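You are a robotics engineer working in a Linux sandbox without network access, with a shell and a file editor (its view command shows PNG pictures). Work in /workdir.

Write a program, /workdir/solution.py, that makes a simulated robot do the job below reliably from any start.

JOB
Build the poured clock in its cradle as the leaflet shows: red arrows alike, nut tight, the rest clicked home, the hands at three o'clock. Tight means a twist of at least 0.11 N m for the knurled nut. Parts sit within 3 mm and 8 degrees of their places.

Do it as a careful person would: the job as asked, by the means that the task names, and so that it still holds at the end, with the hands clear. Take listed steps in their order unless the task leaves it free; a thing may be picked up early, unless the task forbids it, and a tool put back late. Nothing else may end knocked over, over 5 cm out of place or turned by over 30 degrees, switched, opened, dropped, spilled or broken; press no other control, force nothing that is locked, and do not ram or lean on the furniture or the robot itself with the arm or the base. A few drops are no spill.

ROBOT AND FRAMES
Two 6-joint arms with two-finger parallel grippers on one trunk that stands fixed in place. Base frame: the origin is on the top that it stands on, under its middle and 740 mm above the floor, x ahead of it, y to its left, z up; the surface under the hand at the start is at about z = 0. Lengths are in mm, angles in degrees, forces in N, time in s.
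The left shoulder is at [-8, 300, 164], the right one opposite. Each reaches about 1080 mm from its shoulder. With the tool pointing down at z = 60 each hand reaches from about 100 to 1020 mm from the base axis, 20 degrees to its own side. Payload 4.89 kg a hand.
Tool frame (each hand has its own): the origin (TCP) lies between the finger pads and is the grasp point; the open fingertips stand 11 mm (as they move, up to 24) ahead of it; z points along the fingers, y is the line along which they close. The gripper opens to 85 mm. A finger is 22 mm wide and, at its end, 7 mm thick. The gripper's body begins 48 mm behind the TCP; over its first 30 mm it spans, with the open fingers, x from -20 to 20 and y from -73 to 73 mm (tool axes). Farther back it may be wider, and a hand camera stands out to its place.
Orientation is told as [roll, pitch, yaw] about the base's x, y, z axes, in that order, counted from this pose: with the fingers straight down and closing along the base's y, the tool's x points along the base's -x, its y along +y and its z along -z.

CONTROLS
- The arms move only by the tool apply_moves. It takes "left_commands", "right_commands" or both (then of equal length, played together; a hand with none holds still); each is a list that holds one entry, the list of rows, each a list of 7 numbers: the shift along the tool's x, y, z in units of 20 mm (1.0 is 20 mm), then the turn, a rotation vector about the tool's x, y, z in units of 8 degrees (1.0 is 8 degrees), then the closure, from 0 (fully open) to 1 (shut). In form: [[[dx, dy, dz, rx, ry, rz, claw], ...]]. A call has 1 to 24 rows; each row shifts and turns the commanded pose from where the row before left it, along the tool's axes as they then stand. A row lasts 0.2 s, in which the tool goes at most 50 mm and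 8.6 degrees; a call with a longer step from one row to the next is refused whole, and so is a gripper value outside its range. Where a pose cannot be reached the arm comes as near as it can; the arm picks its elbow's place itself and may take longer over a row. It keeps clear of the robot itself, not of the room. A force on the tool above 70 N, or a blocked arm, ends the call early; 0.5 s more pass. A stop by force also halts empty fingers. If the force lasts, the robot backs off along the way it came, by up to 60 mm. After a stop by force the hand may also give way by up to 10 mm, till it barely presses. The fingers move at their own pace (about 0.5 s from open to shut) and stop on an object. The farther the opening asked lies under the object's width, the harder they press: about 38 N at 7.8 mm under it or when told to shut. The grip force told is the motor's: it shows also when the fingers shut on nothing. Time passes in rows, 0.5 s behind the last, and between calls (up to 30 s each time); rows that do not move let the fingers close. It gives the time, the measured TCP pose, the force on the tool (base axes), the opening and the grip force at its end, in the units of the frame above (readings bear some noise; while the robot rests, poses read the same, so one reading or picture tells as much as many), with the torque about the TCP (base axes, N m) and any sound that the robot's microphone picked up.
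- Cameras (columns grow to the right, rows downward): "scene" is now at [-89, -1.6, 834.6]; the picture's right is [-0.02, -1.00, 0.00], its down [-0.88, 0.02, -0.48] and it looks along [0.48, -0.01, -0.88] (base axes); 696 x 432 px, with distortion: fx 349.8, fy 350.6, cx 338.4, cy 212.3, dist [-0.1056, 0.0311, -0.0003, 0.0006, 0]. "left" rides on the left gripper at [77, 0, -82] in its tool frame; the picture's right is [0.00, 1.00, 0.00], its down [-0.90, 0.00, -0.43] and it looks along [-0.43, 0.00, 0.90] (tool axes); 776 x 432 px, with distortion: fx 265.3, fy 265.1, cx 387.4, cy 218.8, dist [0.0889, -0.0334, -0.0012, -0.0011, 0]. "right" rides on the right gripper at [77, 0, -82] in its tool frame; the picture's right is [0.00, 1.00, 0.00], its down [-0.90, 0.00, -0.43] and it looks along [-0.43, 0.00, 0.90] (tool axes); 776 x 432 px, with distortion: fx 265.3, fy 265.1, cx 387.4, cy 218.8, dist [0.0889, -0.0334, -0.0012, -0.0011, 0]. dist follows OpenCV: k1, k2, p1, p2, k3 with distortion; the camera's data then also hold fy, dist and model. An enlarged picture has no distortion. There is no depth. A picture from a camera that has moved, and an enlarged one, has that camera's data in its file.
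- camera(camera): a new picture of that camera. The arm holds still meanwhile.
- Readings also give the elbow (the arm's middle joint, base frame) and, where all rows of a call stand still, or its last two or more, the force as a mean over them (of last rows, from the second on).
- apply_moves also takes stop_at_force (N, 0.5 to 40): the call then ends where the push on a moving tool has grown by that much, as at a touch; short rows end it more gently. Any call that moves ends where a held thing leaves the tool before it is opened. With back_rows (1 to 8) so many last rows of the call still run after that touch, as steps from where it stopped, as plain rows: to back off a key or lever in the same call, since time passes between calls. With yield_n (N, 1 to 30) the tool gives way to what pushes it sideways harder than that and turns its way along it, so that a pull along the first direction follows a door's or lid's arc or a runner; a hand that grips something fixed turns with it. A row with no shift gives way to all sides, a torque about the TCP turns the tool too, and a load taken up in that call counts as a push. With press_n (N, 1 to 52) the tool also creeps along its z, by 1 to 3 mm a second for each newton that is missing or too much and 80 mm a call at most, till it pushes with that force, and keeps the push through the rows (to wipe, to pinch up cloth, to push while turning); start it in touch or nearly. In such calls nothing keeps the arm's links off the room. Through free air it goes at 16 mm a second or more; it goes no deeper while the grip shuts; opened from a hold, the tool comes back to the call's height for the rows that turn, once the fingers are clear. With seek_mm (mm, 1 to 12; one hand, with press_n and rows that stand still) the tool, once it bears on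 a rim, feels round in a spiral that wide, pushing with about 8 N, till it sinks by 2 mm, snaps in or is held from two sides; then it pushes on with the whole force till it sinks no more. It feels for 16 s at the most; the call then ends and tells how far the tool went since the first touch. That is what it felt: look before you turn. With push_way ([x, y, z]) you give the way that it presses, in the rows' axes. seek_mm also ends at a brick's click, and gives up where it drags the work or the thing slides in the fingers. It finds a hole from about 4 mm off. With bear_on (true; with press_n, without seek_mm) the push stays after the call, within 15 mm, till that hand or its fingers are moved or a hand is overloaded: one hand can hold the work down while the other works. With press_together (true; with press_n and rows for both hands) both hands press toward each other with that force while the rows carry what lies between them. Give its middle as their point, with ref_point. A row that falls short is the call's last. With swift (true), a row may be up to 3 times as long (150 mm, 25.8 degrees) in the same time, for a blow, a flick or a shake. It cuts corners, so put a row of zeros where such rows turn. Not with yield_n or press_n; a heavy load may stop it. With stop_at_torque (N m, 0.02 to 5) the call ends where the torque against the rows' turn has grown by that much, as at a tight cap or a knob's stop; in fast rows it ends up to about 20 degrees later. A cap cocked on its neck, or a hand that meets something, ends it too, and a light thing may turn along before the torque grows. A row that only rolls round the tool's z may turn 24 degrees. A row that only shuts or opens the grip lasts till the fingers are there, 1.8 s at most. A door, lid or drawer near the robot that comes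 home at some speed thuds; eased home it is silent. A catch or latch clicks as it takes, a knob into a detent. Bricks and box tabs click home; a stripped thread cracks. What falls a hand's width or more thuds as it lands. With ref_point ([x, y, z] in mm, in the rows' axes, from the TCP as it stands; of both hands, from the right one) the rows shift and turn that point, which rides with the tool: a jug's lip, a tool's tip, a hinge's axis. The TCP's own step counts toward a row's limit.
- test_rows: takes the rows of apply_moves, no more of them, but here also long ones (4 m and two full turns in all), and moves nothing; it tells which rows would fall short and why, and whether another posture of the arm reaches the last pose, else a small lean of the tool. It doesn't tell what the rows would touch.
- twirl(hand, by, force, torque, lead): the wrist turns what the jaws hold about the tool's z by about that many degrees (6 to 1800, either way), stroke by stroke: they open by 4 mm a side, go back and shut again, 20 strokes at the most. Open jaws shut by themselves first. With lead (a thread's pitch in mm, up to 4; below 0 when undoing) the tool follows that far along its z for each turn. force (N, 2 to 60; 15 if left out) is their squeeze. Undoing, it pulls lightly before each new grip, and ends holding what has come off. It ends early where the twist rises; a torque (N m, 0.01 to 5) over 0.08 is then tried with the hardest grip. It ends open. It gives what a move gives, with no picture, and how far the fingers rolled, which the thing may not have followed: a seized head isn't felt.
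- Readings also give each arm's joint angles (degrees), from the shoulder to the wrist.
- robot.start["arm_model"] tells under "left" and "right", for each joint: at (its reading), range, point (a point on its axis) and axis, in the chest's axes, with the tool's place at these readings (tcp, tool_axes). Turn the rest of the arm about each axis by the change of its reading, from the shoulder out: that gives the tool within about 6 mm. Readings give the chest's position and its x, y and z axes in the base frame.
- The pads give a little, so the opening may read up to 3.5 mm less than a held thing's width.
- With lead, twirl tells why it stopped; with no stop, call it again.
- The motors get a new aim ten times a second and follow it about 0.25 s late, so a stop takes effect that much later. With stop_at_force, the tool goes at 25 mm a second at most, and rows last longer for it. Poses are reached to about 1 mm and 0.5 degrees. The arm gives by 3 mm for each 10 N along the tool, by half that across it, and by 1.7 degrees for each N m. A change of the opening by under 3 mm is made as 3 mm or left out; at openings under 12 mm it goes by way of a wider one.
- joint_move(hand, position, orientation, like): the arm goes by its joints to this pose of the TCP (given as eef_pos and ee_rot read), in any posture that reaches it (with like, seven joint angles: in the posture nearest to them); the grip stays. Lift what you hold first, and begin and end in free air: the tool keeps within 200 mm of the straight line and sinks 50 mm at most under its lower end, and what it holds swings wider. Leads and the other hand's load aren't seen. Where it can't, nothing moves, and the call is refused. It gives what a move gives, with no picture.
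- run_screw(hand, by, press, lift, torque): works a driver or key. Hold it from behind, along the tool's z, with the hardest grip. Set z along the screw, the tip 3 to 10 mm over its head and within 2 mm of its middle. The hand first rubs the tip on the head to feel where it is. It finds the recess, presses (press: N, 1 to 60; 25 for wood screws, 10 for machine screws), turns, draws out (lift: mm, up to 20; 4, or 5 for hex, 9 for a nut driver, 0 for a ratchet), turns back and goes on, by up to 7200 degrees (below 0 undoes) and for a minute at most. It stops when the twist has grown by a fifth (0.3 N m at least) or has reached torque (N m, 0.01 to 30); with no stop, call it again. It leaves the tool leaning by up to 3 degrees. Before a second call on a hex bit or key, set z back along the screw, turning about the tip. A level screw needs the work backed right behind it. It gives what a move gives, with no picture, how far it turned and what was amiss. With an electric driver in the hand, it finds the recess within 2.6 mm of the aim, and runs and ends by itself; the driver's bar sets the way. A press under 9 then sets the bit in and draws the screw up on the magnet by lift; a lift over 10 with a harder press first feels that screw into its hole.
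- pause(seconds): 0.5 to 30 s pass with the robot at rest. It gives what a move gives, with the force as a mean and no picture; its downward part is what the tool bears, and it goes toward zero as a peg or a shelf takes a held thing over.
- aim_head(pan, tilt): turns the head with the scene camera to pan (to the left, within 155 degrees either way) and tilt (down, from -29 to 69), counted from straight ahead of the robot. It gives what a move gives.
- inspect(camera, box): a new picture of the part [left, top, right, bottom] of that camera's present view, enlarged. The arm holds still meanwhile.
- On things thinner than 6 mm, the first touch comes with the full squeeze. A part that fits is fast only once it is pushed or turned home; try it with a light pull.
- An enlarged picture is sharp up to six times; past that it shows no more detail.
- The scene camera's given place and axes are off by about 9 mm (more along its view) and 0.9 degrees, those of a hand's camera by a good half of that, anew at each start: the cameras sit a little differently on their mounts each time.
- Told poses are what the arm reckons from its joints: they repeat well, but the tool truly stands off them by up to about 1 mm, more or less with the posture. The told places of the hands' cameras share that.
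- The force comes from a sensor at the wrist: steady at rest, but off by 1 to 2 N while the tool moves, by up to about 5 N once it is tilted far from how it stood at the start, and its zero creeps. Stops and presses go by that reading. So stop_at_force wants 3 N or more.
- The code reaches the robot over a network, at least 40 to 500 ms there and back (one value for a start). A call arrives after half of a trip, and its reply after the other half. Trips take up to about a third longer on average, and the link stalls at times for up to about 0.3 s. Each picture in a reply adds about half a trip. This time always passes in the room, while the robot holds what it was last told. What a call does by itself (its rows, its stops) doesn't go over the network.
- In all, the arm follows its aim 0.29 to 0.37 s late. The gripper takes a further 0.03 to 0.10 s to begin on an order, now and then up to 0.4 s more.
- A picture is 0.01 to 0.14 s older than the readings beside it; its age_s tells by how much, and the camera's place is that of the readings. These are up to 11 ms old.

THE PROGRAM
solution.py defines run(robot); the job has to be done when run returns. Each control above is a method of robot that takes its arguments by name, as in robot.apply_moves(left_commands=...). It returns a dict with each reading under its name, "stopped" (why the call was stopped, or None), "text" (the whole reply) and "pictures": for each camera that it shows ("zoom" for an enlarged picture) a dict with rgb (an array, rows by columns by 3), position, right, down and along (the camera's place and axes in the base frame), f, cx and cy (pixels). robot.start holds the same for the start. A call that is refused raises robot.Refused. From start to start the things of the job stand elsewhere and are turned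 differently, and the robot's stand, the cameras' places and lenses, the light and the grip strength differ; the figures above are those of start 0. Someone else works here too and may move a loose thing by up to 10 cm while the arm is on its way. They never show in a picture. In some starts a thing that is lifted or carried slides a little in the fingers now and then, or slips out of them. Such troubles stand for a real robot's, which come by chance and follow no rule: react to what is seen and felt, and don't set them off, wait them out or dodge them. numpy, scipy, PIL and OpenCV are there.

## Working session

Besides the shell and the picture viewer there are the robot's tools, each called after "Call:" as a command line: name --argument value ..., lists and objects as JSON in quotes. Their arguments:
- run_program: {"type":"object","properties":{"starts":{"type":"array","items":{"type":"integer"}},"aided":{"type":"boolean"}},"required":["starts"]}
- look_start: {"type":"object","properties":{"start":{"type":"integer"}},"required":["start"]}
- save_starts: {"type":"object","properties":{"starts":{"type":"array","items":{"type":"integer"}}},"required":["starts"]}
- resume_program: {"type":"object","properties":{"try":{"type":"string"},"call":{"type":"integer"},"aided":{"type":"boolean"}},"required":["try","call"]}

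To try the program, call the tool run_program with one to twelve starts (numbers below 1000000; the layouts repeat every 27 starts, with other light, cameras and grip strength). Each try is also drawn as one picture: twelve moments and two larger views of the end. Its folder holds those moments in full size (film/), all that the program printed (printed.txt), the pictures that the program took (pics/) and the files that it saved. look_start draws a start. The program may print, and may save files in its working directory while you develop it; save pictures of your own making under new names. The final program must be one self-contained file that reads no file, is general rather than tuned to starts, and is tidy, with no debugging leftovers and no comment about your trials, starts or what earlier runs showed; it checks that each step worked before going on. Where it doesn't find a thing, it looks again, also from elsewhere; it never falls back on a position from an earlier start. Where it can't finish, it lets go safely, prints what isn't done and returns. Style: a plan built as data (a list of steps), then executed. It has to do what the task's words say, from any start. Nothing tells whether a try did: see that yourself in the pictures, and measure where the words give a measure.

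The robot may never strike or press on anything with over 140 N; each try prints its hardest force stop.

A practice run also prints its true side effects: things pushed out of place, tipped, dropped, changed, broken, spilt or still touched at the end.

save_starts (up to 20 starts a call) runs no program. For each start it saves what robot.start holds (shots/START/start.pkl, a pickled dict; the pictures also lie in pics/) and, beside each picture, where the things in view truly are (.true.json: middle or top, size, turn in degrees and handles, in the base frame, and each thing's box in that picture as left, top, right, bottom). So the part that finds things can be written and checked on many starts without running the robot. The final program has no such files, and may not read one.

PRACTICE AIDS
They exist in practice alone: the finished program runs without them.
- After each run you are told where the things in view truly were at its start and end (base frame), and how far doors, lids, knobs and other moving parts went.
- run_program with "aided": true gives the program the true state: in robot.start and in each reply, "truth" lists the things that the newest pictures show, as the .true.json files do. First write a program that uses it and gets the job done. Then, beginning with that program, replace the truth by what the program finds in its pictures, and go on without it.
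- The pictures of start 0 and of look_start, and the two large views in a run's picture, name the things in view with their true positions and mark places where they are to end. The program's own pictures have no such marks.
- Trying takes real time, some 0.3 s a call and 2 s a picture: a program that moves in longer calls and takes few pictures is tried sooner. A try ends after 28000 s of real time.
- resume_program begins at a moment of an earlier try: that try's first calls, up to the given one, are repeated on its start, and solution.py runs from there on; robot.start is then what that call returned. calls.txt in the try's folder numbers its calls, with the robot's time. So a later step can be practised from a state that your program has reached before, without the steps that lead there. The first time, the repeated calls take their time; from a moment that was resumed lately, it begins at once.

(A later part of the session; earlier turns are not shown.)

```bash
cd /workdir && cat src/30_view.py src/32_fit.py src/33_outline.py
```

```text
# ---------------------------------------------------------------- pictures

@dataclass
class View:
    """A picture with its camera; the camera's axes are right, down and along."""

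    rgb: np.ndarray
    camera: Pose
    focal: np.ndarray
    centre: np.ndarray
    dist: np.ndarray

    @classmethod
    def of(cls, picture):
        axes = Rotation.from_matrix(np.array([picture[k] for k in ("right", "down", "along")]).T).as_matrix()
        return cls(np.asarray(picture["rgb"]), Pose(np.array(picture["position"], float), axes),
                   vec(picture["f"], picture.get("fy", picture["f"])), vec(picture["cx"], picture["cy"]),
                   np.array(picture.get("dist", np.zeros(5)), float))

    def mounted(self, correction):
        return replace(self, camera=Pose(self.camera.to_base(correction.p), self.camera.R @ correction.R))

    def project(self, points):
        local = self.camera.to_local(points)
        depth = np.maximum(local[..., 2], 1e-3)
        x, y = local[..., 0] / depth, local[..., 1] / depth
        if self.dist.any():
            k1, k2, p1, p2, k3 = self.dist
            r = np.minimum(x * x + y * y, 3.0)
            gain = 1 + r * (k1 + r * (k2 + r * k3))
            x, y = x * gain + 2 * p1 * x * y + p2 * (r + 2 * x * x), y * gain + p1 * (r + 2 * y * y) + 2 * p2 * x * y
        return np.stack([x, y], -1) * self.focal + self.centre

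    def shows(self, points, margin=2):
        uv = self.project(points)
        return ((uv >= margin) & (uv <= vec(*self.rgb.shape[1::-1]) - 1 - margin)).all(-1)

    def on_level(self, point, z):
        """Where the line of sight through a point meets another height."""
        ray = point - self.camera.p
        return self.camera.p + ray * (z - self.camera.p[2]) / ray[..., 2:]

    def sample(self, points):
        uv = self.project(points).astype(np.float32)
        return cv2.remap(self.rgb, uv[..., 0], uv[..., 1], cv2.INTER_LINEAR, borderMode=cv2.BORDER_REPLICATE)


class Plan:
    """A picture redrawn on a plane: rows run along the frame's x, columns along its y."""

    def __init__(self, view, frame, half, step):
        self.frame, self.step = frame, step
        self.half = np.round(np.broadcast_to(half, 2) / step).astype(int)
        rows, cols = np.mgrid[:2 * self.half[0] + 1, :2 * self.half[1] + 1]
        self.points = self.point(rows, cols)
        self.seen = view.shows(self.points)
        self.rgb = view.sample(self.points).astype(np.float32)

    def point(self, row, col):
        x, y = (row - self.half[0]) * self.step, (col - self.half[1]) * self.step
        return self.frame.to_base(np.stack([x, y, np.zeros_like(x)], -1))

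    def pixel(self, points):
        return self.frame.to_local(points)[..., :2] / self.step + self.half


# ---------------------------------------------------------------- measuring in pictures

def shades(rgb):
    """Logarithmic brightness, so that contrast does not depend on the light."""
    return np.log(np.asarray(rgb, np.float32) + 6.0)


def light(rgb):
    """Brightness in proportion to the light, in which blur leaves an edge where it is."""
    return (np.asarray(rgb, np.float32) / 255) ** 2


def disc_mean(image, radius, hole=0.0):
    reach = np.arange(-np.ceil(radius), np.ceil(radius) + 1)
    distance = np.hypot(*np.meshgrid(reach, reach))
    kernel = np.clip(radius + 0.5 - distance, 0, 1) * (np.clip(distance - hole + 0.5, 0, 1) if hole else 1)
    return cv2.filter2D(image, -1, (kernel / kernel.sum()).astype(np.float32), borderType=cv2.BORDER_REPLICATE)


def round_edges(plan, image, radius):
    """For each place, how much of a circle round it gets brighter outwards (1 all of it, -1 the reverse)."""
    image = cv2.GaussianBlur(image, (0, 0), 0.8)
    slopes = np.gradient(image / plan.step)
    length = np.hypot(*slopes) + 0.04
    reach = np.arange(-np.ceil(radius / plan.step) - 2, np.ceil(radius / plan.step) + 3)
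    offsets = np.meshgrid(reach, reach, indexing="ij")
    distance = np.hypot(*offsets) + 1e-6
    ring = np.clip(1.2 - np.abs(distance - radius / plan.step), 0, 1)
    return plan.seen * sum(cv2.filter2D(slope / length, -1, (ring * offset / distance / ring.sum()).astype(np.float32))
                           for slope, offset in zip(slopes, offsets))


def match_pattern(plan, response, pattern, yaws):
    """The pose at which a pattern of points gathers most of a response, and the mean that it gathers."""
    best = (-np.inf, None)
    for yaw in yaws:
        total = np.zeros_like(response)
        for dx, dy, _ in pattern @ turn(UP, yaw).T / plan.step:
            total += cv2.warpAffine(response, np.float32([[1, 0, -dy], [0, 1, -dx]]), response.shape[::-1])
        peak = np.unravel_index(total.argmax(), total.shape)
        if total[peak] > best[0]:
            best = (total[peak], Pose(plan.point(*peak), plan.frame.R @ turn(UP, yaw)))
    return best[1], best[0] / len(pattern)


def fit_circle(view, frame, radius, sign, reach, tone=lambda rgb: light(rgb).mean(-1)):
    """Centre and radius of a circular edge in a frame's plane, and the share of it that shows.

    The tone rises outwards where sign is 1 and falls where it is -1.
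    """
    rays = circle(1.0, 48) @ frame.R.T
    centre, share = frame.p, 0.0
    for span in (reach, reach / 2):
        steps = np.linspace(radius - span, radius + span, 41)
        points = centre + rays[:, None] * steps[:, None]
        slope = sign * np.diff(cv2.GaussianBlur(tone(view.sample(points)), (0, 0), 1.5, sigmaY=0.6), axis=1)
        peak = slope.max(1, keepdims=True)
        weight = np.clip(slope - 0.6 * peak, 0, None) * (np.abs(np.arange(40) - slope.argmax(1)[:, None]) < 7) + 1e-9
        found = weight @ (steps[1:] + steps[:-1]) / 2 / weight.sum(1)
        good = view.shows(points).all(1) & (peak[:, 0] > max(0.2 * np.median(peak), 0))
        if good.sum() < 12:
            return centre, radius, 0.0
        terms = np.column_stack([rays @ frame.R[:, :2], np.ones(48)])[good]
        fit = least_squares(lambda x: terms @ x - found[good], vec(0, 0, radius), loss="cauchy", f_scale=reach / 12)
        centre, radius, share = centre + frame.R[:, :2] @ fit.x[:2], fit.x[2], np.sum(np.abs(fit.fun) < reach / 6) / 48
    return centre, radius, share


def peak_near(plan, response, point, reach):
    near = np.linalg.norm(plan.points - point, axis=-1) < reach
    return plan.points[np.unravel_index(np.where(near, response, -np.inf).argmax(), response.shape)]


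class Patch:
    """The part of a picture round a point, redrawn at a set scale (mm a pixel), with the edges in it."""

    def __init__(self, view, point, reach, scale):
        along = unit(point - view.camera.p)
        right = unit(np.cross(view.camera.R[:, 1], along))
        axes = np.stack([right, np.cross(along, right), along], 1)
        half = int(reach / scale)
        x, y = np.meshgrid(*[np.arange(-half, half + 1) * scale] * 2)
        points = Pose(point, axes).to_base(np.stack([x, y, 0 * x], -1))
        focal = norm(point - view.camera.p) / scale
        self.view = View(view.sample(points), Pose(view.camera.p, axes), vec(focal, focal), vec(half, half), np.zeros(5))
        self.scale, self.seen = scale, view.shows(points)
        red, green, blue = np.moveaxis(np.log(cv2.GaussianBlur(self.view.rgb.astype(np.float32), (0, 0), 0.9) + 25), -1, 0)
        tones = np.stack([0.3 * (green + blue), 1.5 * (red - blue), 1.5 * (red - green)], -1)
        dy, dx = np.gradient(tones, axis=(0, 1))
        self.tensor = np.stack([dx * dx, dx * dy, dy * dy], -1).sum(2) * self.seen[..., None]
        self.floor = 0.012 + 2.5 * np.sqrt(np.median(self.tensor[..., 0] + self.tensor[..., 2]))
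        self.figure = self.unlike_ground(tones, np.hypot(x, y) / reach)

    @staticmethod
    def unlike_ground(tones, radius):
        """From 0 to 1: how much each pixel differs from the colours round the patch's rim, shade apart."""
        ground = tones[radius > 0.85]
        change = tones[:, :, None] - ground[::len(ground) // 80]
        change[..., 0] = np.maximum(change[..., 0], 0) + np.maximum(-change[..., 0] - 0.4, 0)
        distance = np.sqrt(np.partition(np.einsum("...i,...i", change, change), 3, axis=-1)[..., 3])
        return np.clip(distance / max(0.8 * np.percentile(distance[radius < 0.6], 85), 0.08), 0, 1).astype(np.float32)

    @staticmethod
    def at(image, pixels):
        pixels = pixels.astype(np.float32)
        return cv2.remap(image, pixels[..., 0], pixels[..., 1], cv2.INTER_LINEAR)

    def edge(self, pixels, normals):
        """How strong an edge runs across the normals at these pixels."""
        xx, xy, yy = np.moveaxis(self.at(self.tensor, pixels), -1, 0)
        x, y = normals[:, 0, None], normals[:, 1, None]
        across = np.maximum(xx * x * x + 2 * xy * x * y + yy * y * y, 0)
        return np.maximum(np.sqrt(across) - 1.2 * np.sqrt(np.maximum(xx + yy - across, 0)), 0)

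    def contrast(self, pixels, normals):
        """From -1 to 1: whether the figure lies inside these pixels and the ground outside."""
        step = normals[:, None] * (0.35 / self.scale + 1.5)
        return self.at(self.figure, pixels - step) - self.at(self.figure, pixels + step)

    def support(self, pixels, normals, outer):
        """Up to 1: how well the picture bears out an edge at these pixels."""
        edge = self.edge(pixels, normals)
        edge = edge / (edge + self.floor)
        return np.where(outer[:, None], 0.6 * edge + 0.4 * self.contrast(pixels, normals), edge)


def outline(kind, pose, view, spacing):
    """The edges that a camera sees of a part: points in its frame, normals in the picture, which are its outline."""
    hulls, points, normals = [], [], []
    for piece in kind.pieces:
        pixels = view.project(pose.to_base(piece)).astype(np.float32)
        order = cv2.convexHull(pixels, returnPoints=False)[:, 0]
        corners, sides = pixels[order], np.roll(pixels[order], -1, 0) - pixels[order]
        lengths = np.linalg.norm(sides, axis=1) + 1e-6
        outward = sides[:, ::-1] * [1, -1] / lengths[:, None]
        ends = np.cumsum(lengths)
        at = np.arange(spacing / 2, ends[-1], spacing)
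        side = np.searchsorted(ends, at)
        share = ((ends[side] - at) / lengths[side])[:, None]
        hulls.append((outward, (outward * corners).sum(1)))
        points.append(piece[order][side] * share + piece[np.roll(order, -1)][side] * (1 - share))
        normals.append(outward[side])
    for i in range(len(points)):
        pixels = view.project(pose.to_base(points[i]))
        bare = np.ones(len(pixels), bool)
        for outward, limit in hulls[:i] + hulls[i + 1:]:
            bare &= (pixels @ outward.T - limit).max(1) > 0.8
        points[i], normals[i] = points[i][bare], normals[i][bare]
    outer = sum(map(len, points))
    for radius, z, facing in kind.rims:
        if facing * unit(pose.to_local(view.camera.p))[2] > 0.35:
            size = radius * view.focal[0] / norm(pose.p - view.camera.p)
            ring = circle(radius, max(8, int(4 * size / spacing))) + z * UP
            pixels = view.project(pose.to_base(ring))
            sides = np.roll(pixels, -1, 0) - np.roll(pixels, 1, 0)
            points.append(ring)
            normals.append(sides[:, ::-1] * [1, -1] / np.linalg.norm(sides, axis=1, keepdims=True))
    return np.concatenate(points), np.concatenate(normals), np.arange(sum(map(len, points))) < outer


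def resting(kind, tilt, yaw, spot):
    """The pose of a part that is tilted towards yaw and has its middle over a spot of a surface."""
    axes = turn(UP, yaw) @ turn(heading(90), tilt)
    middle = axes @ kind.middle
    return Pose(spot - at_height(middle, (kind.points @ axes.T)[:, 2].min()), axes)


def attitudes(kind, tilts=None):
    for tilt in tilts or kind.tilts:
        if tilt % 180:
            yield from ((tilt, yaw) for yaw in range(0, 360, 15))
        else:
            yield from ((tilt, yaw) for yaw in (range(0, 360 // kind.symmetry, 4) if kind.symmetry else [0]))


def slide_to_fit(kind, pose, patch, reach):
    """Slides a part over its surface to where its outline fits a patch best; gives the fit and the pose."""
    points, normals, outer = outline(kind, pose, patch.view, 4.0)
    steps = np.arange(-int(reach / patch.scale), int(reach / patch.scale) + 1, 1.5)
    shifts = np.stack(np.meshgrid(steps, steps), -1).reshape(-1, 2)
    scores = patch.support(patch.view.project(pose.to_base(points))[:, None] + shifts, normals, outer).mean(0)
    middle, camera = pose.to_base(kind.middle), patch.view.camera
    aside = camera.R[:, :2] @ shifts[scores.argmax()] * camera.to_local(middle)[2] / patch.view.focal[0]
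    return scores.max(), pose.shifted(patch.view.on_level(middle + aside, middle[2]) - middle)


def refine(kind, pose, patches, slack):
    """Draws a part's outline onto the edges of the patches; slack tells how far (mm, degrees) the pose may be off."""
    middle = pose.to_base(kind.middle)

    def moved(x):
        return pose.turned(Rotation.from_rotvec(x[3:], degrees=True).as_matrix(), middle).shifted(x[:3])

    x = np.zeros(6)
    for reach in (5.0, 3.5, 2.5):
        terms, steps = [], np.arange(-reach, reach + 0.1, 0.5)
        for patch in patches:
            points, normals, outer = outline(kind, moved(x), patch.view, 3.0)
            pixels = patch.view.project(moved(x).to_base(points))
            across = pixels[:, None] + normals[:, None] * steps[:, None]
            strength = patch.edge(across, normals)
            strength[outer] *= np.clip(patch.contrast(across, normals)[outer], 0, 1) + 0.1
            weight = (strength * np.exp(-0.5 * (steps / reach) ** 2)) ** 6 + 1e-30
            best = strength.max(1)
            terms.append((patch.view, points, normals, pixels + normals * (weight @ steps / weight.sum(1))[:, None],
                          best / (best + patch.floor)))

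        def misfit(x):
            now = moved(x)
            edges = np.concatenate([((view.project(now.to_base(points)) - goals) * normals).sum(1) * trust
                                    for view, points, normals, goals, trust in terms])
            return np.concatenate([np.sign(edges) * np.sqrt(0.3 * np.log1p((edges / 0.7) ** 2)), x / slack])

        x = least_squares(misfit, x, max_nfev=6, x_scale=[1, 1, 1, 5, 5, 5]).x
    return fit_of(kind, moved(x), patches), moved(x)


def fit_of(kind, pose, patches):
    scores = []
    for patch in patches:
        points, normals, outer = outline(kind, pose, patch.view, 3.0)
        pixels = patch.view.project(pose.to_base(points))[:, None] + normals[:, None] * vec(-0.7, 0, 0.7)[:, None]
        scores.append(patch.support(pixels, normals, outer).max(1).mean())
    return float(np.mean(scores))
```

```bash
cd /workdir && cat src/34_find.py src/40_rig.py
```

```text
# ---------------------------------------------------------------- finding the fixtures

def rack_in(view, around, half, step):
    """Rough pose of the rack's top from its grid of holes, and the places where the holes show."""
    plan = Plan(view, around, half, step)
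    response = round_edges(plan, shades(plan.rgb).mean(-1), RACK_HOLE_RADIUS)
    rack, score = match_pattern(plan, cv2.dilate(response, np.ones((5, 5))), RACK_HOLES, range(-20, 21, 2))
    if score < 0.55:
        return None, []
    return rack, [peak_near(plan, response, hole, 7) for hole in rack.to_base(RACK_HOLES)]


def rack_sighting(view, rack):
    """The rack's holes that a picture shows clearly: their places on the rack and in the picture."""
    found, holes = rack_in(view, rack, (85, 105), 0.7)
    if found is None:
        return None
    fits = [fit_circle(view, Pose(hole, found.R), RACK_HOLE_RADIUS, 1, 1.6) for hole in holes]
    clear = [i for i, (_, radius, share) in enumerate(fits) if share > 0.7 and abs(radius - RACK_HOLE_RADIUS) < 0.6]
    if len(clear) < 7:
        return None
    return RACK_HOLES[clear], view.project(np.array([fits[i][0] for i in clear]))


def adjust_mounts(sightings, rack):
    """Solves for how the hand cameras truly sit, and for the rack's pose, from sightings of its holes."""
    def mounts(x):
        return {h: Pose(m[:3], Rotation.from_rotvec(m[3:], degrees=True).as_matrix())
                for h, m in zip(HANDS, x[:12].reshape(2, 6))}

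    def misfit(x):
        placed, mount, slack = flat_pose(x[12:15], x[15]), mounts(x), x[16:].reshape(-1, 3)
        errors = [x[:12] / np.tile([4, 4, 7, 0.45, 0.45, 0.45], 2), [(x[14] - RACK_TOP) / 0.5], x[16:] / 0.3]
        for (hand, view, holes, pixels), shift in zip(sightings, slack):
            errors.append((view.mounted(mount[hand]).project(placed.to_base(holes) + shift) - pixels).ravel() / 0.25)
        return np.concatenate(errors)

    fit = least_squares(misfit, np.r_[np.zeros(12), rack.p, rack.yaw, np.zeros(3 * len(sightings))], loss="soft_l1")
    if np.median(np.abs(fit.fun)) > 1.5:
        raise Trouble("the views of the rack do not agree")
    return mounts(fit.x), flat_pose(fit.x[12:15], fit.x[15])


def redness(rgb):
    tone = shades(rgb)
    return tone[..., 0] - np.maximum(tone[..., 1], tone[..., 2])


def ring_tone(rgb):
    return shades(rgb)[..., 0]


def face_in(view, around, half, step=1.0):
    """Rough pose of the face's top from its ring of sockets, up to a twelfth of a turn."""
    plan = Plan(view, around, half, step)
    tone = ring_tone(plan.rgb)
    response = np.minimum(-round_edges(plan, tone, RING_RADIUS), round_edges(plan, tone, SOCKET_RADIUS) + 0.3)
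    face, score = match_pattern(plan, cv2.dilate(np.clip(response, 0, 1), np.ones((3, 3))), SOCKETS, np.arange(-15, 15, 1.5))
    return face if score > 0.25 else None


def face_from_rings(views, face, level=True):
    """Refines the face's pose on the white rings that the pictures show; tells how many it used."""
    seen = []
    for view in views:
        plan = Plan(view, face, 95, 0.6)
        response = -round_edges(plan, ring_tone(plan.rgb), RING_RADIUS)
        for socket in SOCKETS:
            start = Pose(peak_near(plan, response, face.to_base(socket), 5), face.R)
            centre, radius, share = fit_circle(view, start, RING_RADIUS, -1, 1.3, lambda rgb: light(rgb)[..., 0])
            if share > 0.6 and abs(radius - RING_RADIUS) < 0.5:
                seen.append((view, socket, view.project(centre)))
    if len(seen) < 3:
        return face, 0

    def moved(x):
        return Pose(face.p + x[:3], Rotation.from_rotvec(x[3:], degrees=True).as_matrix() @ face.R)

    def misfit(x):
        pose = moved(x)
        slack = vec(50, 50, 0.4, 0.2, 0.2, 50) if level else vec(50, 50, 5, 3, 3, 50)
        return np.concatenate([x / slack] + [(view.project(pose.to_base(socket)) - pixel) / 0.5 for view, socket, pixel in seen])

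    fit = least_squares(misfit, np.zeros(6), loss="soft_l1")
    return moved(fit.x), len(seen)


def by_arrow(view, face):
    """The face's pose turned so that its x runs along the red arrow, or None if the arrow does not show."""
    inside = vec([50, 0, 0], [54, 0, 0], [58, 0, 0], [62, 0, 0], [50, 4, 0], [50, -4, 0], [54, 3, 0], [54, -3, 0])
    poses = [Pose(face.p, face.R @ turn(UP, angle)) for angle in range(0, 360, 30)]
    points = np.array([pose.to_base(inside) for pose in poses])
    red = np.median(redness(view.sample(points)) * view.shows(points), axis=1)
    order = np.argsort(-red)
    return poses[order[0]] if red[order[0]] > 0.1 and red[order[0]] > red[order[1]] + 0.1 else None


# ---------------------------------------------------------------- moving and looking

class Rig:
    """The robot's controls in terms of base-frame poses."""

    def __init__(self, robot):
        self.robot = robot
        self.state = dict(robot.start)
        chest = Pose(np.array(self.state["chest position"]), np.array(self.state["chest axes"]).T)
        self.arms = {h: Arm(self.state["arm_model"][h], chest) for h in HANDS}
        self.aim = {h: self.pose(h) for h in HANDS}
        self.claw = {h: 1 - min(self.gap(h), FULL_GAP) / FULL_GAP for h in HANDS}
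        self.lens = {name: View.of(picture) for name, picture in self.state["pictures"].items()}
        self.mount = {h: Pose(self.pose(h).to_local(self.lens[h].camera.p), self.pose(h).R.T @ self.lens[h].camera.R)
                      for h in HANDS}
        self.correction = {name: Pose(np.zeros(3), np.eye(3)) for name in self.lens}

    def pose(self, hand):
        angles = Rotation.from_euler("xyz", self.state[hand + "_ee_rot"], degrees=True)
        return Pose(np.array(self.state[hand + "_eef_pos"], float), angles.as_matrix() @ tool_down(0))

    def gap(self, hand):
        return self.state[hand + "_finger_gap"]

    def force(self, hand):
        return np.array(self.state.get(hand + "_mean force", self.state[hand + "_force"]), float)

    def call(self, control, **arguments):
        reply = getattr(self.robot, control)(**arguments)
        if "time_s" in reply:
            self.state = reply
        return reply

    def row(self, hand, start, end):
        shift, spin = start.to_local(end.p) / 20, turn_between(start.R, end.R) / 8
        return [float(x) for x in (*shift, *spin, self.claw[hand])]

    def play(self, paths, rest=0, **options):
        """Runs one row to each pose of the paths; tells why it ended early, or None."""
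        count = max(len(path) for path in paths.values()) + rest
        paths = {h: [self.aim[h]] + path + [(path or [self.aim[h]])[-1]] * (count - len(path)) for h, path in paths.items()}
        for first in range(0, count, 24):
            last = min(first + 24, count)
            rows = {h + "_commands": [[self.row(h, *path[i:i + 2]) for i in range(first, last)]]
                    for h, path in paths.items()}
            stopped = self.call("apply_moves", **rows, **options)["stopped"]
            row = re.search(r"row (\d+).*on the row's line", stopped or "")
            for hand, path in paths.items():
                now, self.aim[hand] = self.pose(hand), path[last]
                if row:
                    self.aim[hand] = nearest_on(path[first:first + int(row[1]) + 1], now)
                elif stopped or "press_n" in options:
                    self.aim[hand] = now
                elif norm(now.p - path[last].p) > 16 or norm(turn_between(now.R, path[last].R)) > 5:
                    self.aim[hand], stopped = now, "fell short"
            if stopped:
                return stopped
        return None

    @staticmethod
    def line(start, end, step=45.0, spin=8.0):
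        change = turn_between(start.R, end.R)
        count = int(max(1, np.ceil(norm(end.p - start.p) / step), np.ceil(norm(change) / spin)))
        return [between(start, end, t) for t in np.arange(1, count + 1) / count]

    def move(self, hand, pose, step=45.0, rest=0, **options):
        return self.play({hand: self.line(self.aim[hand], pose, step)}, rest, **options)

    def settle(self, hand, pose):
        """Brings a hand in free air to a pose, making up for any drift of the commanded pose."""
        for _ in range(2):
            now = self.pose(hand)
            if norm(now.p - pose.p) < 0.8 and norm(turn_between(now.R, pose.R)) < 0.45:
                return
            if norm(self.aim[hand].p - pose.p) < 0.01 and norm(turn_between(self.aim[hand].R, pose.R)) < 0.01:
                self.aim[hand] = between(self.aim[hand], now, 0.75)
            self.move(hand, pose, rest=2)

    def can_follow(self, hand, path):
        """Whether the joints allow a path and the robot stays clear of itself on it."""
        arm, path = self.arms[hand], [self.aim[hand]] + path
        angles = [arm.solve(pose) for pose in path]
        if any(q is None for q in angles) or np.abs(np.diff(angles, axis=0)).max() > 45:
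            return False
        if min(arm.room(pose) for pose in path[1:]) < min(1.5, arm.room(path[0])):
            return False
        path = [path[i] for i in np.unique(np.linspace(0, len(path) - 1, 25).round().astype(int))]
        rows = [self.row(hand, a, b) for a, b in zip(path, path[1:])]
        try:
            return "short" not in self.call("test_rows", **{hand + "_commands": [rows]})["text"]
        except self.robot.Refused:
            return False

    def route(self, hand, goal, then=(), height=TRAVEL_HEIGHT):
        """A path over everything on the table to a pose, from which the poses in then can follow."""
        start = self.aim[hand]
        (lean0, yaw0), (lean1, yaw1) = lean_and_yaw(start.R), lean_and_yaw(goal.R)
        if apart(start.p, goal.p) < 12 and norm(turn_between(start.R, goal.R)) < 12:
            height = 0.0
        first, last = (at_height(p, max(p[2], height)) for p in (start.p, goal.p))
        onward = [p for a, b in zip([goal, *then], then) for p in self.line(a, b)]
        middle = (first + last) / 2
        detours = [middle, vec(330, middle[1], middle[2]), vec(280, SIDE[hand] * 130, middle[2] + 40),
                   vec(380, middle[1] * 0.6, middle[2] + 90)]
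        for via, swing in product(detours, sorted(wrap(yaw1 - yaw0) + vec(-360, 0, 360), key=abs)[:2]):
            length = norm(via - first) + norm(last - via)
            count = int(np.ceil(max(length / 42, (abs(swing) + norm(lean1 - lean0)) / 8, 1)))
            knot = norm(via - first) / max(length, 1e-6)
            path = self.line(start, Pose(first, start.R)) if norm(first - start.p) > 1 else []
            for t in np.arange(1, count + 1) / count:
                p = [np.interp(t, [0, knot, 1], column) for column in np.array([first, via, last]).T]
                lean = Rotation.from_rotvec(lean0 + (lean1 - lean0) * t, degrees=True).as_matrix()
                path.append(Pose(np.array(p), lean @ tool_down(yaw0 + swing * t)))
            path += self.line(path[-1], goal) if norm(last - goal.p) > 1 else []
            if self.can_follow(hand, path + onward):
                return path
        return None

    def travel(self, hand, goal, rest=0, height=TRAVEL_HEIGHT):
        path = self.route(hand, goal, height=height)
        if path is None:
            raise Trouble(f"the {hand} hand has no way to {goal.p.round()}")
        self.follow(hand, path, rest)

    def follow(self, hand, path, rest=0):
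        stopped = self.play({hand: path}, rest)
        if stopped:
            raise Trouble(f"the {hand} hand was held up: {stopped}")

    def park(self, hand):
        goal = Pose(vec(330, SIDE[hand] * 600, 360), tool_down(0))
        if norm(self.aim[hand].p - goal.p) > 20:
            self.travel(hand, goal)

    def set_gap(self, hand, gap):
        self.claw[hand] = float(np.clip(1 - gap / FULL_GAP, 0, 1))

    def grip(self, hand, gap):
        self.set_gap(hand, gap)
        self.play({hand: [self.aim[hand]]})
        return self.gap(hand)

    def camera_at(self, hand, pose):
        mount = self.mount[hand]
        return replace(self.lens[hand], camera=Pose(pose.to_base(mount.p), pose.R @ mount.R))

    def look(self, camera, point=None, zoom=1.0):
        """A picture of that camera, enlarged round a point."""
        lens = self.lens[camera]
        if camera in HANDS:
            lens = self.camera_at(camera, self.pose(camera)).mounted(self.correction[camera])
        size = vec(*lens.rgb.shape[1::-1])
        half = size / zoom / 2
        middle = size / 2 if point is None else np.clip(lens.project(point), half, size - half)
        reply = self.call("inspect", camera=camera, box=[float(x) for x in (*(middle - half), *(middle + half))])
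        return View.of(reply["pictures"]["zoom"]).mounted(self.correction[camera])
```

```bash
cd /workdir && cat dev/build.sh dev/proxy.py dev/x0.py dev/data.py dev/lg.sh dev/snaps.py
```

```text
#!/bin/bash
# build.sh [experiment.py] : dev build with logging proxy ; build.sh final : clean build
cd /workdir
if [ "$1" = final ]; then cat src/*.py > solution.py; else cat src/*.py "$@" dev/proxy.py > solution.py; fi
python3 -m py_compile solution.py
import pickle as _pk, time as _time, traceback as _tb
_L=open('log.txt','w')
def log(*a): print(*a,file=_L,flush=True)
def _r(x): return '['+' '.join(f'{v:.1f}' for v in x)+']'
class Proxy:
    def __init__(s,robot):
        s._r=robot; s.Refused=robot.Refused; s.start=robot.start; s.n=0; s._f=open('calls.pkl','wb'); s.truth=robot.start.get('truth'); s.t0=_time.time()
        s.known={(t['name'],tuple(t['centre'])):t for t in s.truth or []}
        _pk.dump(robot.start,s._f)
    def __getattr__(s,name):
        def f(**kw):
            s.n+=1
            try: o=getattr(s._r,name)(**kw)
            except s.Refused as e:
                log(s.n,name,'REFUSED',e); _pk.dump((s.n,name,kw,('refused',str(e))),s._f); s._f.flush(); raise
            lite=dict(o); lite['pictures']={k:{a:b for a,b in p.items() if a!='rgb'} for k,p in o.get('pictures',{}).items()}
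            _pk.dump((s.n,name,kw,lite),s._f); s._f.flush()
            if o.get('truth'): s.truth=o['truth']; s.known.update({(t['name'],tuple(t['centre'])):t for t in s.truth})
            hands=[h for h in ('left','right') if h+'_commands' in kw or kw.get('hand')==h] or (['left','right'] if name=='pause' else [])
            opt={k:v for k,v in kw.items() if not k.endswith('_commands') and k!='box'}
            t=f"{s.n} {name[:5]} t={o.get('time_s','')} {opt or ''}"
            if 'time_s' in o:
                for h in hands:
                    t+=f" {h[0].upper()}{len(kw[h+'_commands'][0]) if h+'_commands' in kw else ''} p{_r(o[h+'_eef_pos'])} r{_r(o[h+'_ee_rot'])} F{_r(o.get(h+'_mean force',o[h+'_force']))} g{o[h+'_finger_gap']}/{o[h+'_finger_force']:.0f}"
            known=('time_s','left_','right_','chest ','head pan','right joints allow','left joints allow','truth')
            extra=[l for l in o['text'].split('\n') if not l.startswith(known)] if name not in('inspect','camera') else []
            log(t,'|'.join(extra)[:400])
            return o
        return f
_run=run
def run(robot):
    p=Proxy(robot)
    try: _run(p)
    except Exception: log(_tb.format_exc()); print(_tb.format_exc()[-900:])
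    print('real',round(_time.time()-p.t0),'s')
# ---- experiment helpers
def tip_ahead(gap): return float(np.sqrt(57.5**2-(gap/2-5.7)**2)-33)
def calibrate(rig):
    for h in HANDS: rig.park(h)
    rig.call('aim_head',pan=0,tilt=64)
    rig.lens['scene']=View.of(rig.call('camera',camera='scene')['pictures']['scene'])
    rack,_=rack_in(rig.look('scene',vec(330,-50,0),1.8),flat_pose(vec(300,-100,14),0),(220,380),1.4)
    S=[]
    for h in HANDS:
        rig.set_gap(h,FULL_GAP); s=SIDE[h]
        for yaw,pitch,z in ((90,0,175),(0,0,150),(0,20,180),(-90,0,175),(-180,0,150)):
            P=holding(vec(45,0,z-40),rack.p,tool_axes(yaw*s,pitch))
            path=rig.route(h,P)
            if not path: continue
            rig.follow(h,path,2)
            v=rig.look(h,rack.p,1.7); x=rack_sighting(v,rack)
            if x: S.append((h,v,*x))
        rig.park(h)
    m,rack=adjust_mounts(S,rack); rig.correction.update(m)
    log('RACK',rack.p,rack.yaw,len(S))
    return rack
def truth(robot,name):
    return [t for t in robot.known.values() if t['name']==name]
def snap(rig,tag,cam,point=None,zoom=1.0):
    v=rig.look(cam,point,zoom); log('SNAP',tag,rig.robot.n)
    cv2.imwrite(f'snap_{rig.robot.n:03d}_{tag}.jpg',v.rgb[:,:,::-1])
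    _pk.dump((v.rgb,v.camera.p,v.camera.R,v.focal,v.centre,{h:(rig.pose(h).p,rig.pose(h).R,rig.gap(h)) for h in HANDS}),open(f'snap_{rig.robot.n:03d}_{tag}.pkl','wb'))
    return v
def checkpoint(rig,**kw):
    r=rig.robot; rig.robot=None
    def enc(o):
        if isinstance(o,(Pose,View,Arm,Rig)) : return ('@',type(o).__name__,enc(o.__dict__))
        if isinstance(o,dict): return {k:enc(v) for k,v in o.items()}
        if isinstance(o,list): return [enc(v) for v in o]
        return o
    _pk.dump(enc(dict(rig=rig,known=r.known,**kw)),open(f'cp_{r.n}.pkl','wb')); rig.robot=r; log('CHECKPOINT',r.n)
def restore(robot,path):
    def dec(o):
        if isinstance(o,tuple) and len(o)==3 and isinstance(o[0],str) and o[0]=='@':
            c=globals()[o[1]]; x=c.__new__(c); x.__dict__.update(dec(o[2])); return x
        if isinstance(o,dict): return {k:dec(v) for k,v in o.items()}
        if isinstance(o,list): return [dec(v) for v in o]
        return o
    d=dec(_pk.load(open(path,'rb'))); d['rig'].robot=robot; robot.known=d['known']; robot.n=int(path.split('_')[-1][:-4])
    return d
import pickle,glob,os,sys
exec(''.join(open(f).read() for f in sorted(glob.glob('/workdir/src/*.py'))))
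@lru_cache(None)
def calls(d):
    f=open(d+'/calls.pkl','rb'); start=pickle.load(f); C=[]
    while True:
        try: C.append(pickle.load(f))
        except Exception: return start,C
@lru_cache(None)
def picmap(d):
    ns=[c[0] for c in calls(d)[1] if isinstance(c[3],dict) and c[3]['pictures']]
    fs=sorted([f for f in glob.glob(d+'/pics/*.png') if '/000_' not in f],key=lambda f:int(os.path.basename(f).split('_')[0]))
    return dict(zip(ns,fs[-len(ns):] if len(fs)>len(ns) else fs))
def rgb_of(d,n): return cv2.imread(picmap(d)[n])[:,:,::-1].copy()
def dataset(d):
    D,T=pickle.load(open(d+'/data.pkl','rb'))
    for r in D: r['dir']=d
    return D,T
def view_of(r): return View(rgb_of(r['dir'],r['n']),Pose(*r['camera']),r['focal'],r['centre'],np.zeros(5))
def montage(ims,cols,size=None,out='/workdir/tmp/a.png',labels=None):
    size=size or ims[0].shape[1::-1]; L=[]
    for i,im in enumerate(ims):
        im=np.clip(im,0,255).astype(np.uint8)
        if im.ndim==2: im=np.dstack([im]*3)
        im=cv2.resize(im,size,interpolation=cv2.INTER_AREA)[:,:,::-1].copy()
        if labels: cv2.putText(im,str(labels[i]),(3,12),0,0.42,(0,0,0),3); cv2.putText(im,str(labels[i]),(3,12),0,0.42,(255,255,255),1)
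        L.append(im)
    while len(L)%cols: L.append(np.zeros_like(L[0]))
    cv2.imwrite(out,np.vstack([np.hstack(L[i:i+cols]) for i in range(0,len(L),cols)]))
SETS=['/workdir/runs/'+s for s in '011_start0 011_start1 011_start5 011_start9 011_start11 011_start16 011_start20 011_start22 010_start6 010_start12 010_start17 009_start2'.split()]
def calib(d):
    f=d+'/calib.pkl'
    if not os.path.exists(f):
        D,T=dataset(d)
        v=view_of([r for r in D if r['tag']=='scene2'][0])
        rack,_=rack_in(v,flat_pose(vec(300,-100,14),0),(220,380),1.4)
        S=[]
        for r in D:
            if r['tag']=='rack':
                v=view_of(r); s=rack_sighting(v,rack)
                if s: S.append((r['cam'],v,*s))
        m,rack=adjust_mounts(S,rack)
        pickle.dump(({h:(m[h].p,m[h].R) for h in m},rack.p,rack.yaw,len(S)),open(f,'wb'))
    m,p,yaw,n=pickle.load(open(f,'rb'))
    return {h:Pose(*m[h]) for h in m},flat_pose(p,yaw)
def cview(r): return view_of(r).mounted(calib(r['dir'])[0][r['cam']])
def tool_of(r):
    C=[c for c in calls(r['dir'])[1] if c[0]<=r['n'] and isinstance(c[3],dict) and 'time_s' in c[3]][-1][3]; h=r['cam']
    return Pose(np.array(C[h+'_eef_pos'],float),Rotation.from_euler('xyz',C[h+'_ee_rot'],degrees=True).as_matrix()@tool_down(0))
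def draw(im,uv,col=(255,0,255),closed=True,th=1):
    cv2.polylines(im,[np.round(np.asarray(uv)*16).astype(np.int32).reshape(-1,1,2)],closed,col,th,cv2.LINE_AA,4)
np.set_printoptions(suppress=True,linewidth=200,precision=2)
def snapv(d,pat):
    f=sorted(glob.glob(f'{d}/snap_*{pat}.pkl'))[0]; rgb,p,R,fo,ce,H=pickle.load(open(f,'rb'))
    return View(rgb,Pose(p,R),fo,ce,np.zeros(5)),{h:(Pose(*H[h][:2]),H[h][2]) for h in H}
def side_plan(v,c,half,step,gain=1.3,grid=5):
    n=unit(at_height(v.camera.p-c,0)); fr=Pose(c,np.stack([-UP,np.cross(n,-UP),n],1))
    pl=Plan(v,fr,half,step); im=np.clip(pl.rgb*gain,0,255).astype(np.uint8)
    for z in range(-50,150,1):
        r=int(round(pl.pixel(at_height(c,z))[0]))
        cv2.line(im,(0,r),(14 if z%grid==0 else 6,r),(255,0,255),1)
        if z%grid==0: cv2.putText(im,str(z),(16,r+4),0,0.4,(255,0,255),1)
    return pl,im
#!/bin/bash
# lg.sh DIR [width] : the log without noise
grep -v -e SNAP -e inspe -e test_ -e '^left_' -e '^right_' -e '^chest' -e '^head' -e '^truth' -e '^stopped in' -e '^None' $1/log.txt | sed -e "s/the force on the tool changed by as much as was asked; the commanded pose now lies on the row's line, as far along as the tool got/TOUCH/" -e "s/stop_at_force/saf/" | cut -c1-${2:-300}
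import sys
exec(open('/workdir/dev/data.py').read())
d=sys.argv[1]; pat=sys.argv[2] if len(sys.argv)>2 else ''; cols=int(sys.argv[3]) if len(sys.argv)>3 else 3
import re
F=[f for f in sorted(glob.glob(d+'/snap_*.jpg')) if re.search(pat,os.path.basename(f))]
w=1500//cols
montage([cv2.imread(f)[:,:,::-1] for f in F],cols,(w,int(w*436/776)),labels=[os.path.basename(f)[5:-4] for f in F])
```

```bash
cd /workdir && cat dev/e7.py dev/e8.py dev/e9.py dev/e10.py dev/e11.py dev/fit_test.py; cat dev/e6.py
```

```text
def run(robot):
    rig=Rig(robot); rack=calibrate(rig)
    cr=flat_pose(rack.to_base(vec(45,220,-14)),rack.yaw); cr.p[2]=0
    checkpoint(rig,cr=cr,rack=rack)
    t=truth(robot,'clock movement')[0]; c=vec(*t['centre'][:2],0); h='left'
    yaw=wrap(t['yaw'],90)
    rig.set_gap(h,72)
    G=Pose(at_height(c,3+tip_ahead(56)),tool_down(yaw))
    rig.travel(h,G.shifted(UP*90),rest=2); snap(rig,'mov',h,c+UP*20,2.2)
    rig.move(h,G.shifted(UP*20)); rig.move(h,G,stop_at_force=8)
    rig.grip(h,0); snap(rig,'movheld',h,c+UP*20,1.5)
    N=Pose(at_height(cr.p,G.p[2]+40),tool_down(cr.yaw-90))
    rig.travel(h,N.shifted(UP*16),rest=2); snap(rig,'over',h,cr.p+UP*55,1.5)
    log(rig.move(h,N.shifted(-UP*6),step=3,stop_at_force=6))
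    rig.call('pause',seconds=0.5)
    rig.grip(h,70); rig.move(h,N.shifted(UP*90),rest=2); snap(rig,'placed',h,cr.p+UP*55,2.2)
    rig.travel(h,Pose(at_height(cr.p,150),tool_axes(cr.yaw,35)).shifted(vec(20,0,0)),rest=2); snap(rig,'placed2',h,cr.p+UP*65,3)
    rig.park(h)
    checkpoint(rig,cr=cr,rack=rack)
def run(robot):
    d=restore(robot,'/workdir/runs/012_start0/cp_64.pkl'); rig=d['rig']; cr=d['cr']
    t=truth(robot,'poured clock face')[0]; f=flat_pose(vec(*t['centre'][:2],69),0)
    rig.travel('left',holding(vec(45,0,170),f.p,tool_down(0)),rest=2)
    v=snap(rig,'face','left',f.p,1.3); f=by_arrow(v,face_from_rings([v],face_in(v,f,150))[0]); log('FACE',f.p,f.yaw)
    swing=wrap(cr.yaw-f.yaw)
    g=60; r0=np.sqrt(100**2-(g/2)**2)+11; z=57+tip_ahead(g)
    def hands(c,a,r,dz=0): return {h:Pose(at_height(c,z+dz)+SIDE[h]*r*heading(a),tool_down(a if h=='right' else a+180)) for h in HANDS}
    def room(a): return min(rig.arms[h].room(hands(f.p+(cr.p-f.p)*t,a+swing*t,r0,45)[h]) for t in np.linspace(0,1,9) for h in HANDS)
    log([(a,round(room(a))) for a in range(30,200,10)])
    a=90-swing/2
    for h in ('left','right'):
        rig.set_gap(h,g); rig.travel(h,hands(f.p,a,r0+8,70)[h])
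    def both(A,step=20,rest=0,**kw):
        n=max(len(rig.line(rig.aim[h],A[h],step)) for h in HANDS)
        return rig.play({h:[Pose(rig.aim[h].p+(A[h].p-rig.aim[h].p)*t,A[h].R) for t in np.arange(1,n+1)/n] for h in HANDS},rest,**kw)
    both(hands(f.p,a,r0+8,0),rest=1)
    for h in HANDS: snap(rig,'pre',h)
    for r in (2,1,0,-1,-2,-3): both(hands(f.p,a,r0+r,0),step=2,rest=2)
    checkpoint(rig,cr=cr,f=f,a=a)
    both(hands(f.p,a,r0-3,10),step=5,rest=2)
    both(hands(f.p,a,r0-3,50),step=10,rest=2)
    for h in HANDS: snap(rig,'lift',h)
    n=20
    rig.play({h:[hands(f.p+(cr.p-f.p)*t,a+swing*t,r0-3,50)[h] for t in np.arange(1,n+1)/n] for h in HANDS},rest=2)
    V=[snap(rig,'over',h,cr.p+UP*119,1.3) for h in HANDS]
    snap(rig,'over','scene',cr.p+UP*119,3)
    g2,n=face_from_rings(V,flat_pose(at_height(cr.p,119),cr.yaw),False); log('HELD',g2.p,g2.R[:,2],g2.yaw,n,cr.p)
    checkpoint(rig,cr=cr,f=f,a=a)
    c=cr.p+at_height(cr.p-g2.p,0)
    log(both(hands(c,a+swing,r0-3,-3),step=4,stop_at_force=6))
    rig.call('pause',seconds=0.5)
    for h in HANDS: snap(rig,'down',h)
    checkpoint(rig,cr=cr,f=f,a=a)
def run(robot):
    d=restore(robot,'/workdir/runs/013_start0/cp_92.pkl'); rig=d['rig']; cr=d['cr']
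    rig.play({h:[Pose(rig.aim[h].to_base(vec(k,0,0)),rig.aim[h].R) for k in (1,2,3,5,8,12)] for h in HANDS})
    rig.play({h:rig.line(rig.aim[h],rig.aim[h].shifted(UP*80)) for h in HANDS})
    rig.park('left'); h='right'
    rig.travel(h,holding(vec(45,0,170),cr.p+UP*69,tool_down(0)),rest=2)
    v=snap(rig,'face',h,cr.p+UP*69,1.3); f=by_arrow(v,face_from_rings([v],flat_pose(cr.p+UP*69,0),False)[0]); log('FACE',f.p,f.yaw,f.R[:,2])
    c=vec(309,9.3,0)
    t=truth(robot,'dial washer')[0]; w=vec(*t['centre'][:2],12)
    rig.set_gap(h,36)
    G=Pose(w+UP*(tip_ahead(24)-3),tool_down(0))
    rig.travel(h,G.shifted(UP*60),rest=2); rig.settle(h,G.shifted(UP*60)); snap(rig,'washer',h,w,4)
    rig.move(h,G.shifted(UP*12)); rig.move(h,G,stop_at_force=6); rig.grip(h,0)
    N=Pose(at_height(c,69+tip_ahead(24)),tool_down(0))
    rig.travel(h,N.shifted(UP*36),rest=2,height=165); snap(rig,'washerover',h,c+UP*100,3)
    log(rig.move(h,N.shifted(-UP*2),step=4,stop_at_force=5)); snap(rig,'washerdown',h,c+UP*75,3)
    rig.grip(h,34)
    t=truth(robot,'knurled nut')[0]; w=vec(*t['centre'][:2],0)
    G=Pose(w+UP*(tip_ahead(20)+1),tool_down(90))
    rig.travel(h,G.shifted(UP*60),rest=2); rig.settle(h,G.shifted(UP*60)); snap(rig,'nut',h,w,4)
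    rig.move(h,G.shifted(UP*12)); rig.move(h,G,stop_at_force=6); rig.grip(h,0)
    N=Pose(at_height(c,72+tip_ahead(20)+1),tool_down(0))
    rig.travel(h,N.shifted(UP*33),rest=2,height=165); snap(rig,'nutover',h,c+UP*100,3)
    log(rig.move(h,N.shifted(-UP*1),step=4,stop_at_force=5)); snap(rig,'nutdown',h,c+UP*80,3)
    checkpoint(rig,cr=cr,c=c)
    for k in range(2):
        o=rig.call('twirl',hand=h,by=720,force=15,torque=0.16,lead=1.0); log(o['text'][-500:]); snap(rig,'twirl',h,c+UP*80,3)
    checkpoint(rig,cr=cr,c=c)
def run(robot):
    d=restore(robot,'/workdir/runs/015_start0/cp_128.pkl'); rig=d['rig']; cr=d['cr']; c=d['c']; h='right'
    rig.aim[h]=rig.pose(h); rig.set_gap(h,30)
    P=Pose(at_height(c,99.3),tool_down(0)); rig.move(h,P,rest=2)
    o=rig.call('twirl',hand=h,by=1100,force=15,torque=0.16,lead=1.0); snap(rig,'twirl',h,c+UP*80,3)
    rig.aim[h]=rig.pose(h); rig.set_gap(h,30)
    rig.move(h,rig.aim[h].shifted(UP*60))
    P=holding(vec(45,0,170),cr.p+UP*69,tool_down(0)); rig.travel(h,P,rest=2); rig.settle(h,P)
    v=snap(rig,'face',h,cr.p+UP*69,1.3); f=by_arrow(v,face_from_rings([v],flat_pose(cr.p+UP*69,0))[0]); log('FACE',f.p,f.yaw,f.R[:,2])
    checkpoint(rig,cr=cr,c=c,f=f)
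    w=vec(408,-332,0); rig.set_gap(h,30)
    G=Pose(w+UP*(tip_ahead(18)+9),tool_down(0))
    rig.travel(h,G.shifted(UP*60),rest=2); rig.settle(h,G.shifted(UP*60)); snap(rig,'large',h,w,4)
    rig.move(h,G.shifted(UP*12)); rig.move(h,G,stop_at_force=6); rig.grip(h,0)
    s=f.to_base(SOCKETS[3])
    N=Pose(s+UP*(tip_ahead(18)+2),tool_down(0))
    rig.travel(h,N.shifted(UP*11),rest=2); rig.settle(h,N.shifted(UP*11)); snap(rig,'largeover',h,s+UP*10,4)
    checkpoint(rig,cr=cr,c=c,f=f)
    for F in (5,15,30):
        log(rig.move(h,N.shifted(-UP*6),step=2,stop_at_force=F)); snap(rig,'largedown',h,s+UP*10,4)
    rig.grip(h,28); rig.move(h,N.shifted(UP*50),rest=1); snap(rig,'largedone',h,s,4)
    checkpoint(rig,cr=cr,c=c,f=f)
def run(robot):
    d=restore(robot,'/workdir/runs/016_start0/cp_145.pkl'); rig=d['rig']; cr=d['cr']; c=d['c']; f=d['f']; h='right'
    s=f.to_base(SOCKETS[3])
    N=Pose(s+UP*(tip_ahead(18)+2),tool_down(0))
    rig.move(h,N.shifted(UP*7.5),rest=1)
    for F in (4,8,15,25,35,48):
        rig.play({h:[rig.aim[h]]*4},press_n=F)
    snap(rig,'largedown',h,s+UP*10,4)
    rig.move(h,rig.aim[h].shifted(UP*15),step=2,rest=2)
    rig.move(h,rig.aim[h].shifted(UP*2),step=1,rest=2)
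    rig.move(h,rig.aim[h].shifted(UP*2),step=1,rest=2)
    rig.grip(h,28); rig.move(h,N.shifted(UP*50),rest=1); snap(rig,'largedone',h,s,4)
    P=holding(vec(0,0,30),s,tool_axes(-90,45)); rig.travel(h,P,rest=2);snap(rig,'side',h,s,6)
exec(open('/workdir/dev/data.py').read())
import time
rng=np.random.default_rng(0)
K={'small hour marker':SMALL,'large hour marker':LARGE,'knurled nut':NUT,'dial washer':WASHER,'centre cap':CAP,'corner cap':STRANGER,'short hour hand':HOUR_HAND,'long minute hand':MINUTE_HAND,'clock movement':MOVEMENT}
only=sys.argv[1] if len(sys.argv)>1 else ''
res=[];ims=[];L=[]
for d in SETS:
    D,T=dataset(d)
    for r in D:
        if r['tag']!='part' or not re.search(only,r['thing']['name']): continue
        t=r['thing']; v=cview(r); k0=K[t['name']]; t0=time.time()
        spot=vec(*t['centre'][:2],t['foot_top_z'][0])+np.r_[rng.uniform(-3,3,2),0]
        kinds=[k for k in K.values() if k.colour==k0.colour and (k is k0 or k0.colour=='gold')]
        reach=max(k.reach for k in kinds)+11
        rough=Patch(v,spot+UP*7,reach,0.5); fine=Patch(v,spot+UP*7,reach,0.28)
        out=[]
        for k in kinds:
            for tilt in k.tilts:
                s,p=max((slide_to_fit(k,resting(k,tl,yaw,spot),rough,6) for tl,yaw in attitudes(k,[tilt])),key=lambda a:a[0])
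                out.append((s,k,tilt,p))
        out.sort(key=lambda a:-a[0])
        fin=[]
        for s,k,tilt,p in out[:3]:
            s2,p2=refine(k,p,[fine],vec(5,5,0.3,*( (1,1) if tilt%90==0 else (10,10)),30)); fin.append((s2,s,k,tilt,p2))
        fin.sort(key=lambda a:-a[0]); s2,s,k,tilt,p=fin[0]
        err=p.to_base(k.middle)-vec(*t['centre']); lean=lean_of(p.R[:,2])
        bad=k is not k0 or abs(lean-t['tilt'])>12 or norm(err[:2])>1.6
        dy=wrap(bearing(p.R[:,2])-t['yaw'],180) if t['tilt']==90 else wrap(p.yaw-t['yaw'],90) if k0.symmetry else 0
        if t['tilt']==90: err=err@turn(UP,bearing(p.R[:,2]))
        if not(k is not k0 or abs(lean-t['tilt'])>12): res.append((t['name'],s2,fin[1][0] if len(fin)>1 else 0,*err,lean-t['tilt'],dy,time.time()-t0))
        if bad or abs(dy)>5:
            im=fine.view.rgb.copy(); pts,n,_=outline(k,p,fine.view,3)
            im=cv2.resize(im,None,fx=2,fy=2)
            for u in fine.view.project(p.to_base(pts)): cv2.circle(im,(int(u[0]*2+1),int(u[1]*2+1)),1,(255,0,255),-1)
            ims.append(im); L.append(f"{k.name[:4]} {d[-2:]} {lean:.0f}/{t['tilt']} {s2:.2f} e{norm(err[:2]):.1f} y{dy:.0f}")
for n in K:
    A=np.array([r[1:] for r in res if r[0]==n])
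    if len(A): print(n[:12],len(A),'score',A[:,0].min().round(2),A[:,0].mean().round(2),'2nd',A[:,1].mean().round(2),'mean',A[:,2:].mean(0),'sd',A[:,2:7].std(0))
print(len(ims))
if ims: montage(ims[:24],8,(195,195),labels=L)
def run(robot):
    rig=Rig(robot); D=[]; T={(t['name'],tuple(t['centre'])):t for t in robot.start['truth']}
    def rec(tag,cam,v,**kw):
        D.append(dict(tag=tag,cam=cam,n=robot.n,camera=(v.camera.p,v.camera.R),focal=v.focal,centre=v.centre,gap=rig.gap(cam) if cam in HANDS else 0,**kw))
        for t in robot.truth or []: T[(t['name'],tuple(t['centre']))]=t
        _pk.dump((D,list(T.values())),open('data.pkl','wb'))
    for h in HANDS: rig.park(h)
    rig.call('aim_head',pan=0,tilt=64)
    rig.lens['scene']=View.of(rig.call('camera',camera='scene')['pictures']['scene'])
    rec('scene1','scene',rig.look('scene',vec(300,0,0),1.0))
    rec('scene2','scene',rig.look('scene',vec(330,50,0),1.8))
    rec('scene3','scene',rig.look('scene',vec(380,-120,0),4))
    hh=[t for t in list(T.values())+list(robot.start['truth']) if t['name']=='dial washer'][0]['centre']
    cr=vec(round((hh[0]-10)/50)*50+10-50,round((hh[1]+275-10)/50)*50+10,0)
    log('CRADLE',cr); rack=cr+vec(-50,-210,14)
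    for h in HANDS:
        rig.set_gap(h,FULL_GAP)
        s=SIDE[h]
        for yaw,pitch,z in ((90,0,175),(0,0,150),(0,20,180),(-90,0,175),(-180,0,150)):
            R=tool_axes(yaw*s,pitch); P=holding(vec(45,0,z-40),rack,R)
            try: rig.travel(h,P,rest=2)
            except Trouble as e: log(e); continue
            rec('rack',h,rig.look(h,rack,1.7))
        rig.grip(h,20)
        rec('fingers',h,rig.look(h,rig.pose(h).to_base(vec(0,0,15)),4))
        rig.set_gap(h,FULL_GAP)
        for yaw in (-90*s,):
            rig.travel(h,holding(vec(45,0,170),cr+vec(0,0,30),tool_axes(yaw)),rest=2); rec('cradle',h,rig.look(h,cr,1.3))
        ys=(330,110) if h=='left' else (-130,-370)
        for x,y,pitch in [(cr[0]+80,cr[1]+ys[0],0),(cr[0]+80,cr[1]+ys[1],0),(cr[0]-130,cr[1]+ys[1],25),(cr[0]-130,cr[1]+ys[0],25),(50,170*s,30)]:
            for yaw in (0,-30*s,-60*s,30*s):
                P=holding(vec(10,0,245),vec(x,y,0),tool_axes(yaw,pitch))
                path=rig.route(h,P)
                if path:
                    rig.follow(h,path,1); rec('survey',h,rig.look(h,vec(x,y,0),1.6),target=(x,y)); break
            else: log('no survey view',x,y)
        if h=='left':
            f=vec(*[t for t in T.values() if t['name']=='poured clock face'][0]['centre'])
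            for yaw in (0,):
                try: rig.travel(h,holding(vec(45,0,170),f,tool_axes(yaw)),rest=2); rec('face',h,rig.look(h,f,1.3))
                except Trouble as e: log(e)
        rig.set_gap(h,30)
        for t in list(T.values()):
            c=vec(*t['centre'])
            if t['name'] in('leaflet','drying block','poured clock face') or (c[1]>cr[1]-40)!=(h=='left') or c[1]<-600 or (t['name']=='corner cap' and c[0]<cr[0]+100) or not any(k in t['name'] for k in ('marker','nut','cap','washer','hand','movement')): continue
            out=bearing(c-rig.arms[h].base); near=apart(c,rig.arms[h].base)<270
            for k in range(5):
                yaw=(t['yaw']+90 if 'marker' in t['name'] else 0)+[0,180,90,-90,45][k]
                if c[0]>cr[0]+100: yaw=wrap(yaw,180)*0.7
                R=tool_axes(out+(k-2)*15,30) if near else tool_axes(yaw)
                P=holding(vec(0,0,130 if 'movement' in t['name'] or c[1]>cr[1]+120 or apart(c,cr)<140 else 90),c,R)
                path=rig.route(h,P)
                if path:
                    rig.follow(h,path,2); rec('part',h,rig.look(h,c,2.5 if ('hand' in t['name'] or 'movement' in t['name']) else 4),thing=t); break
            else: log('no view',t)
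        rig.park(h)
```

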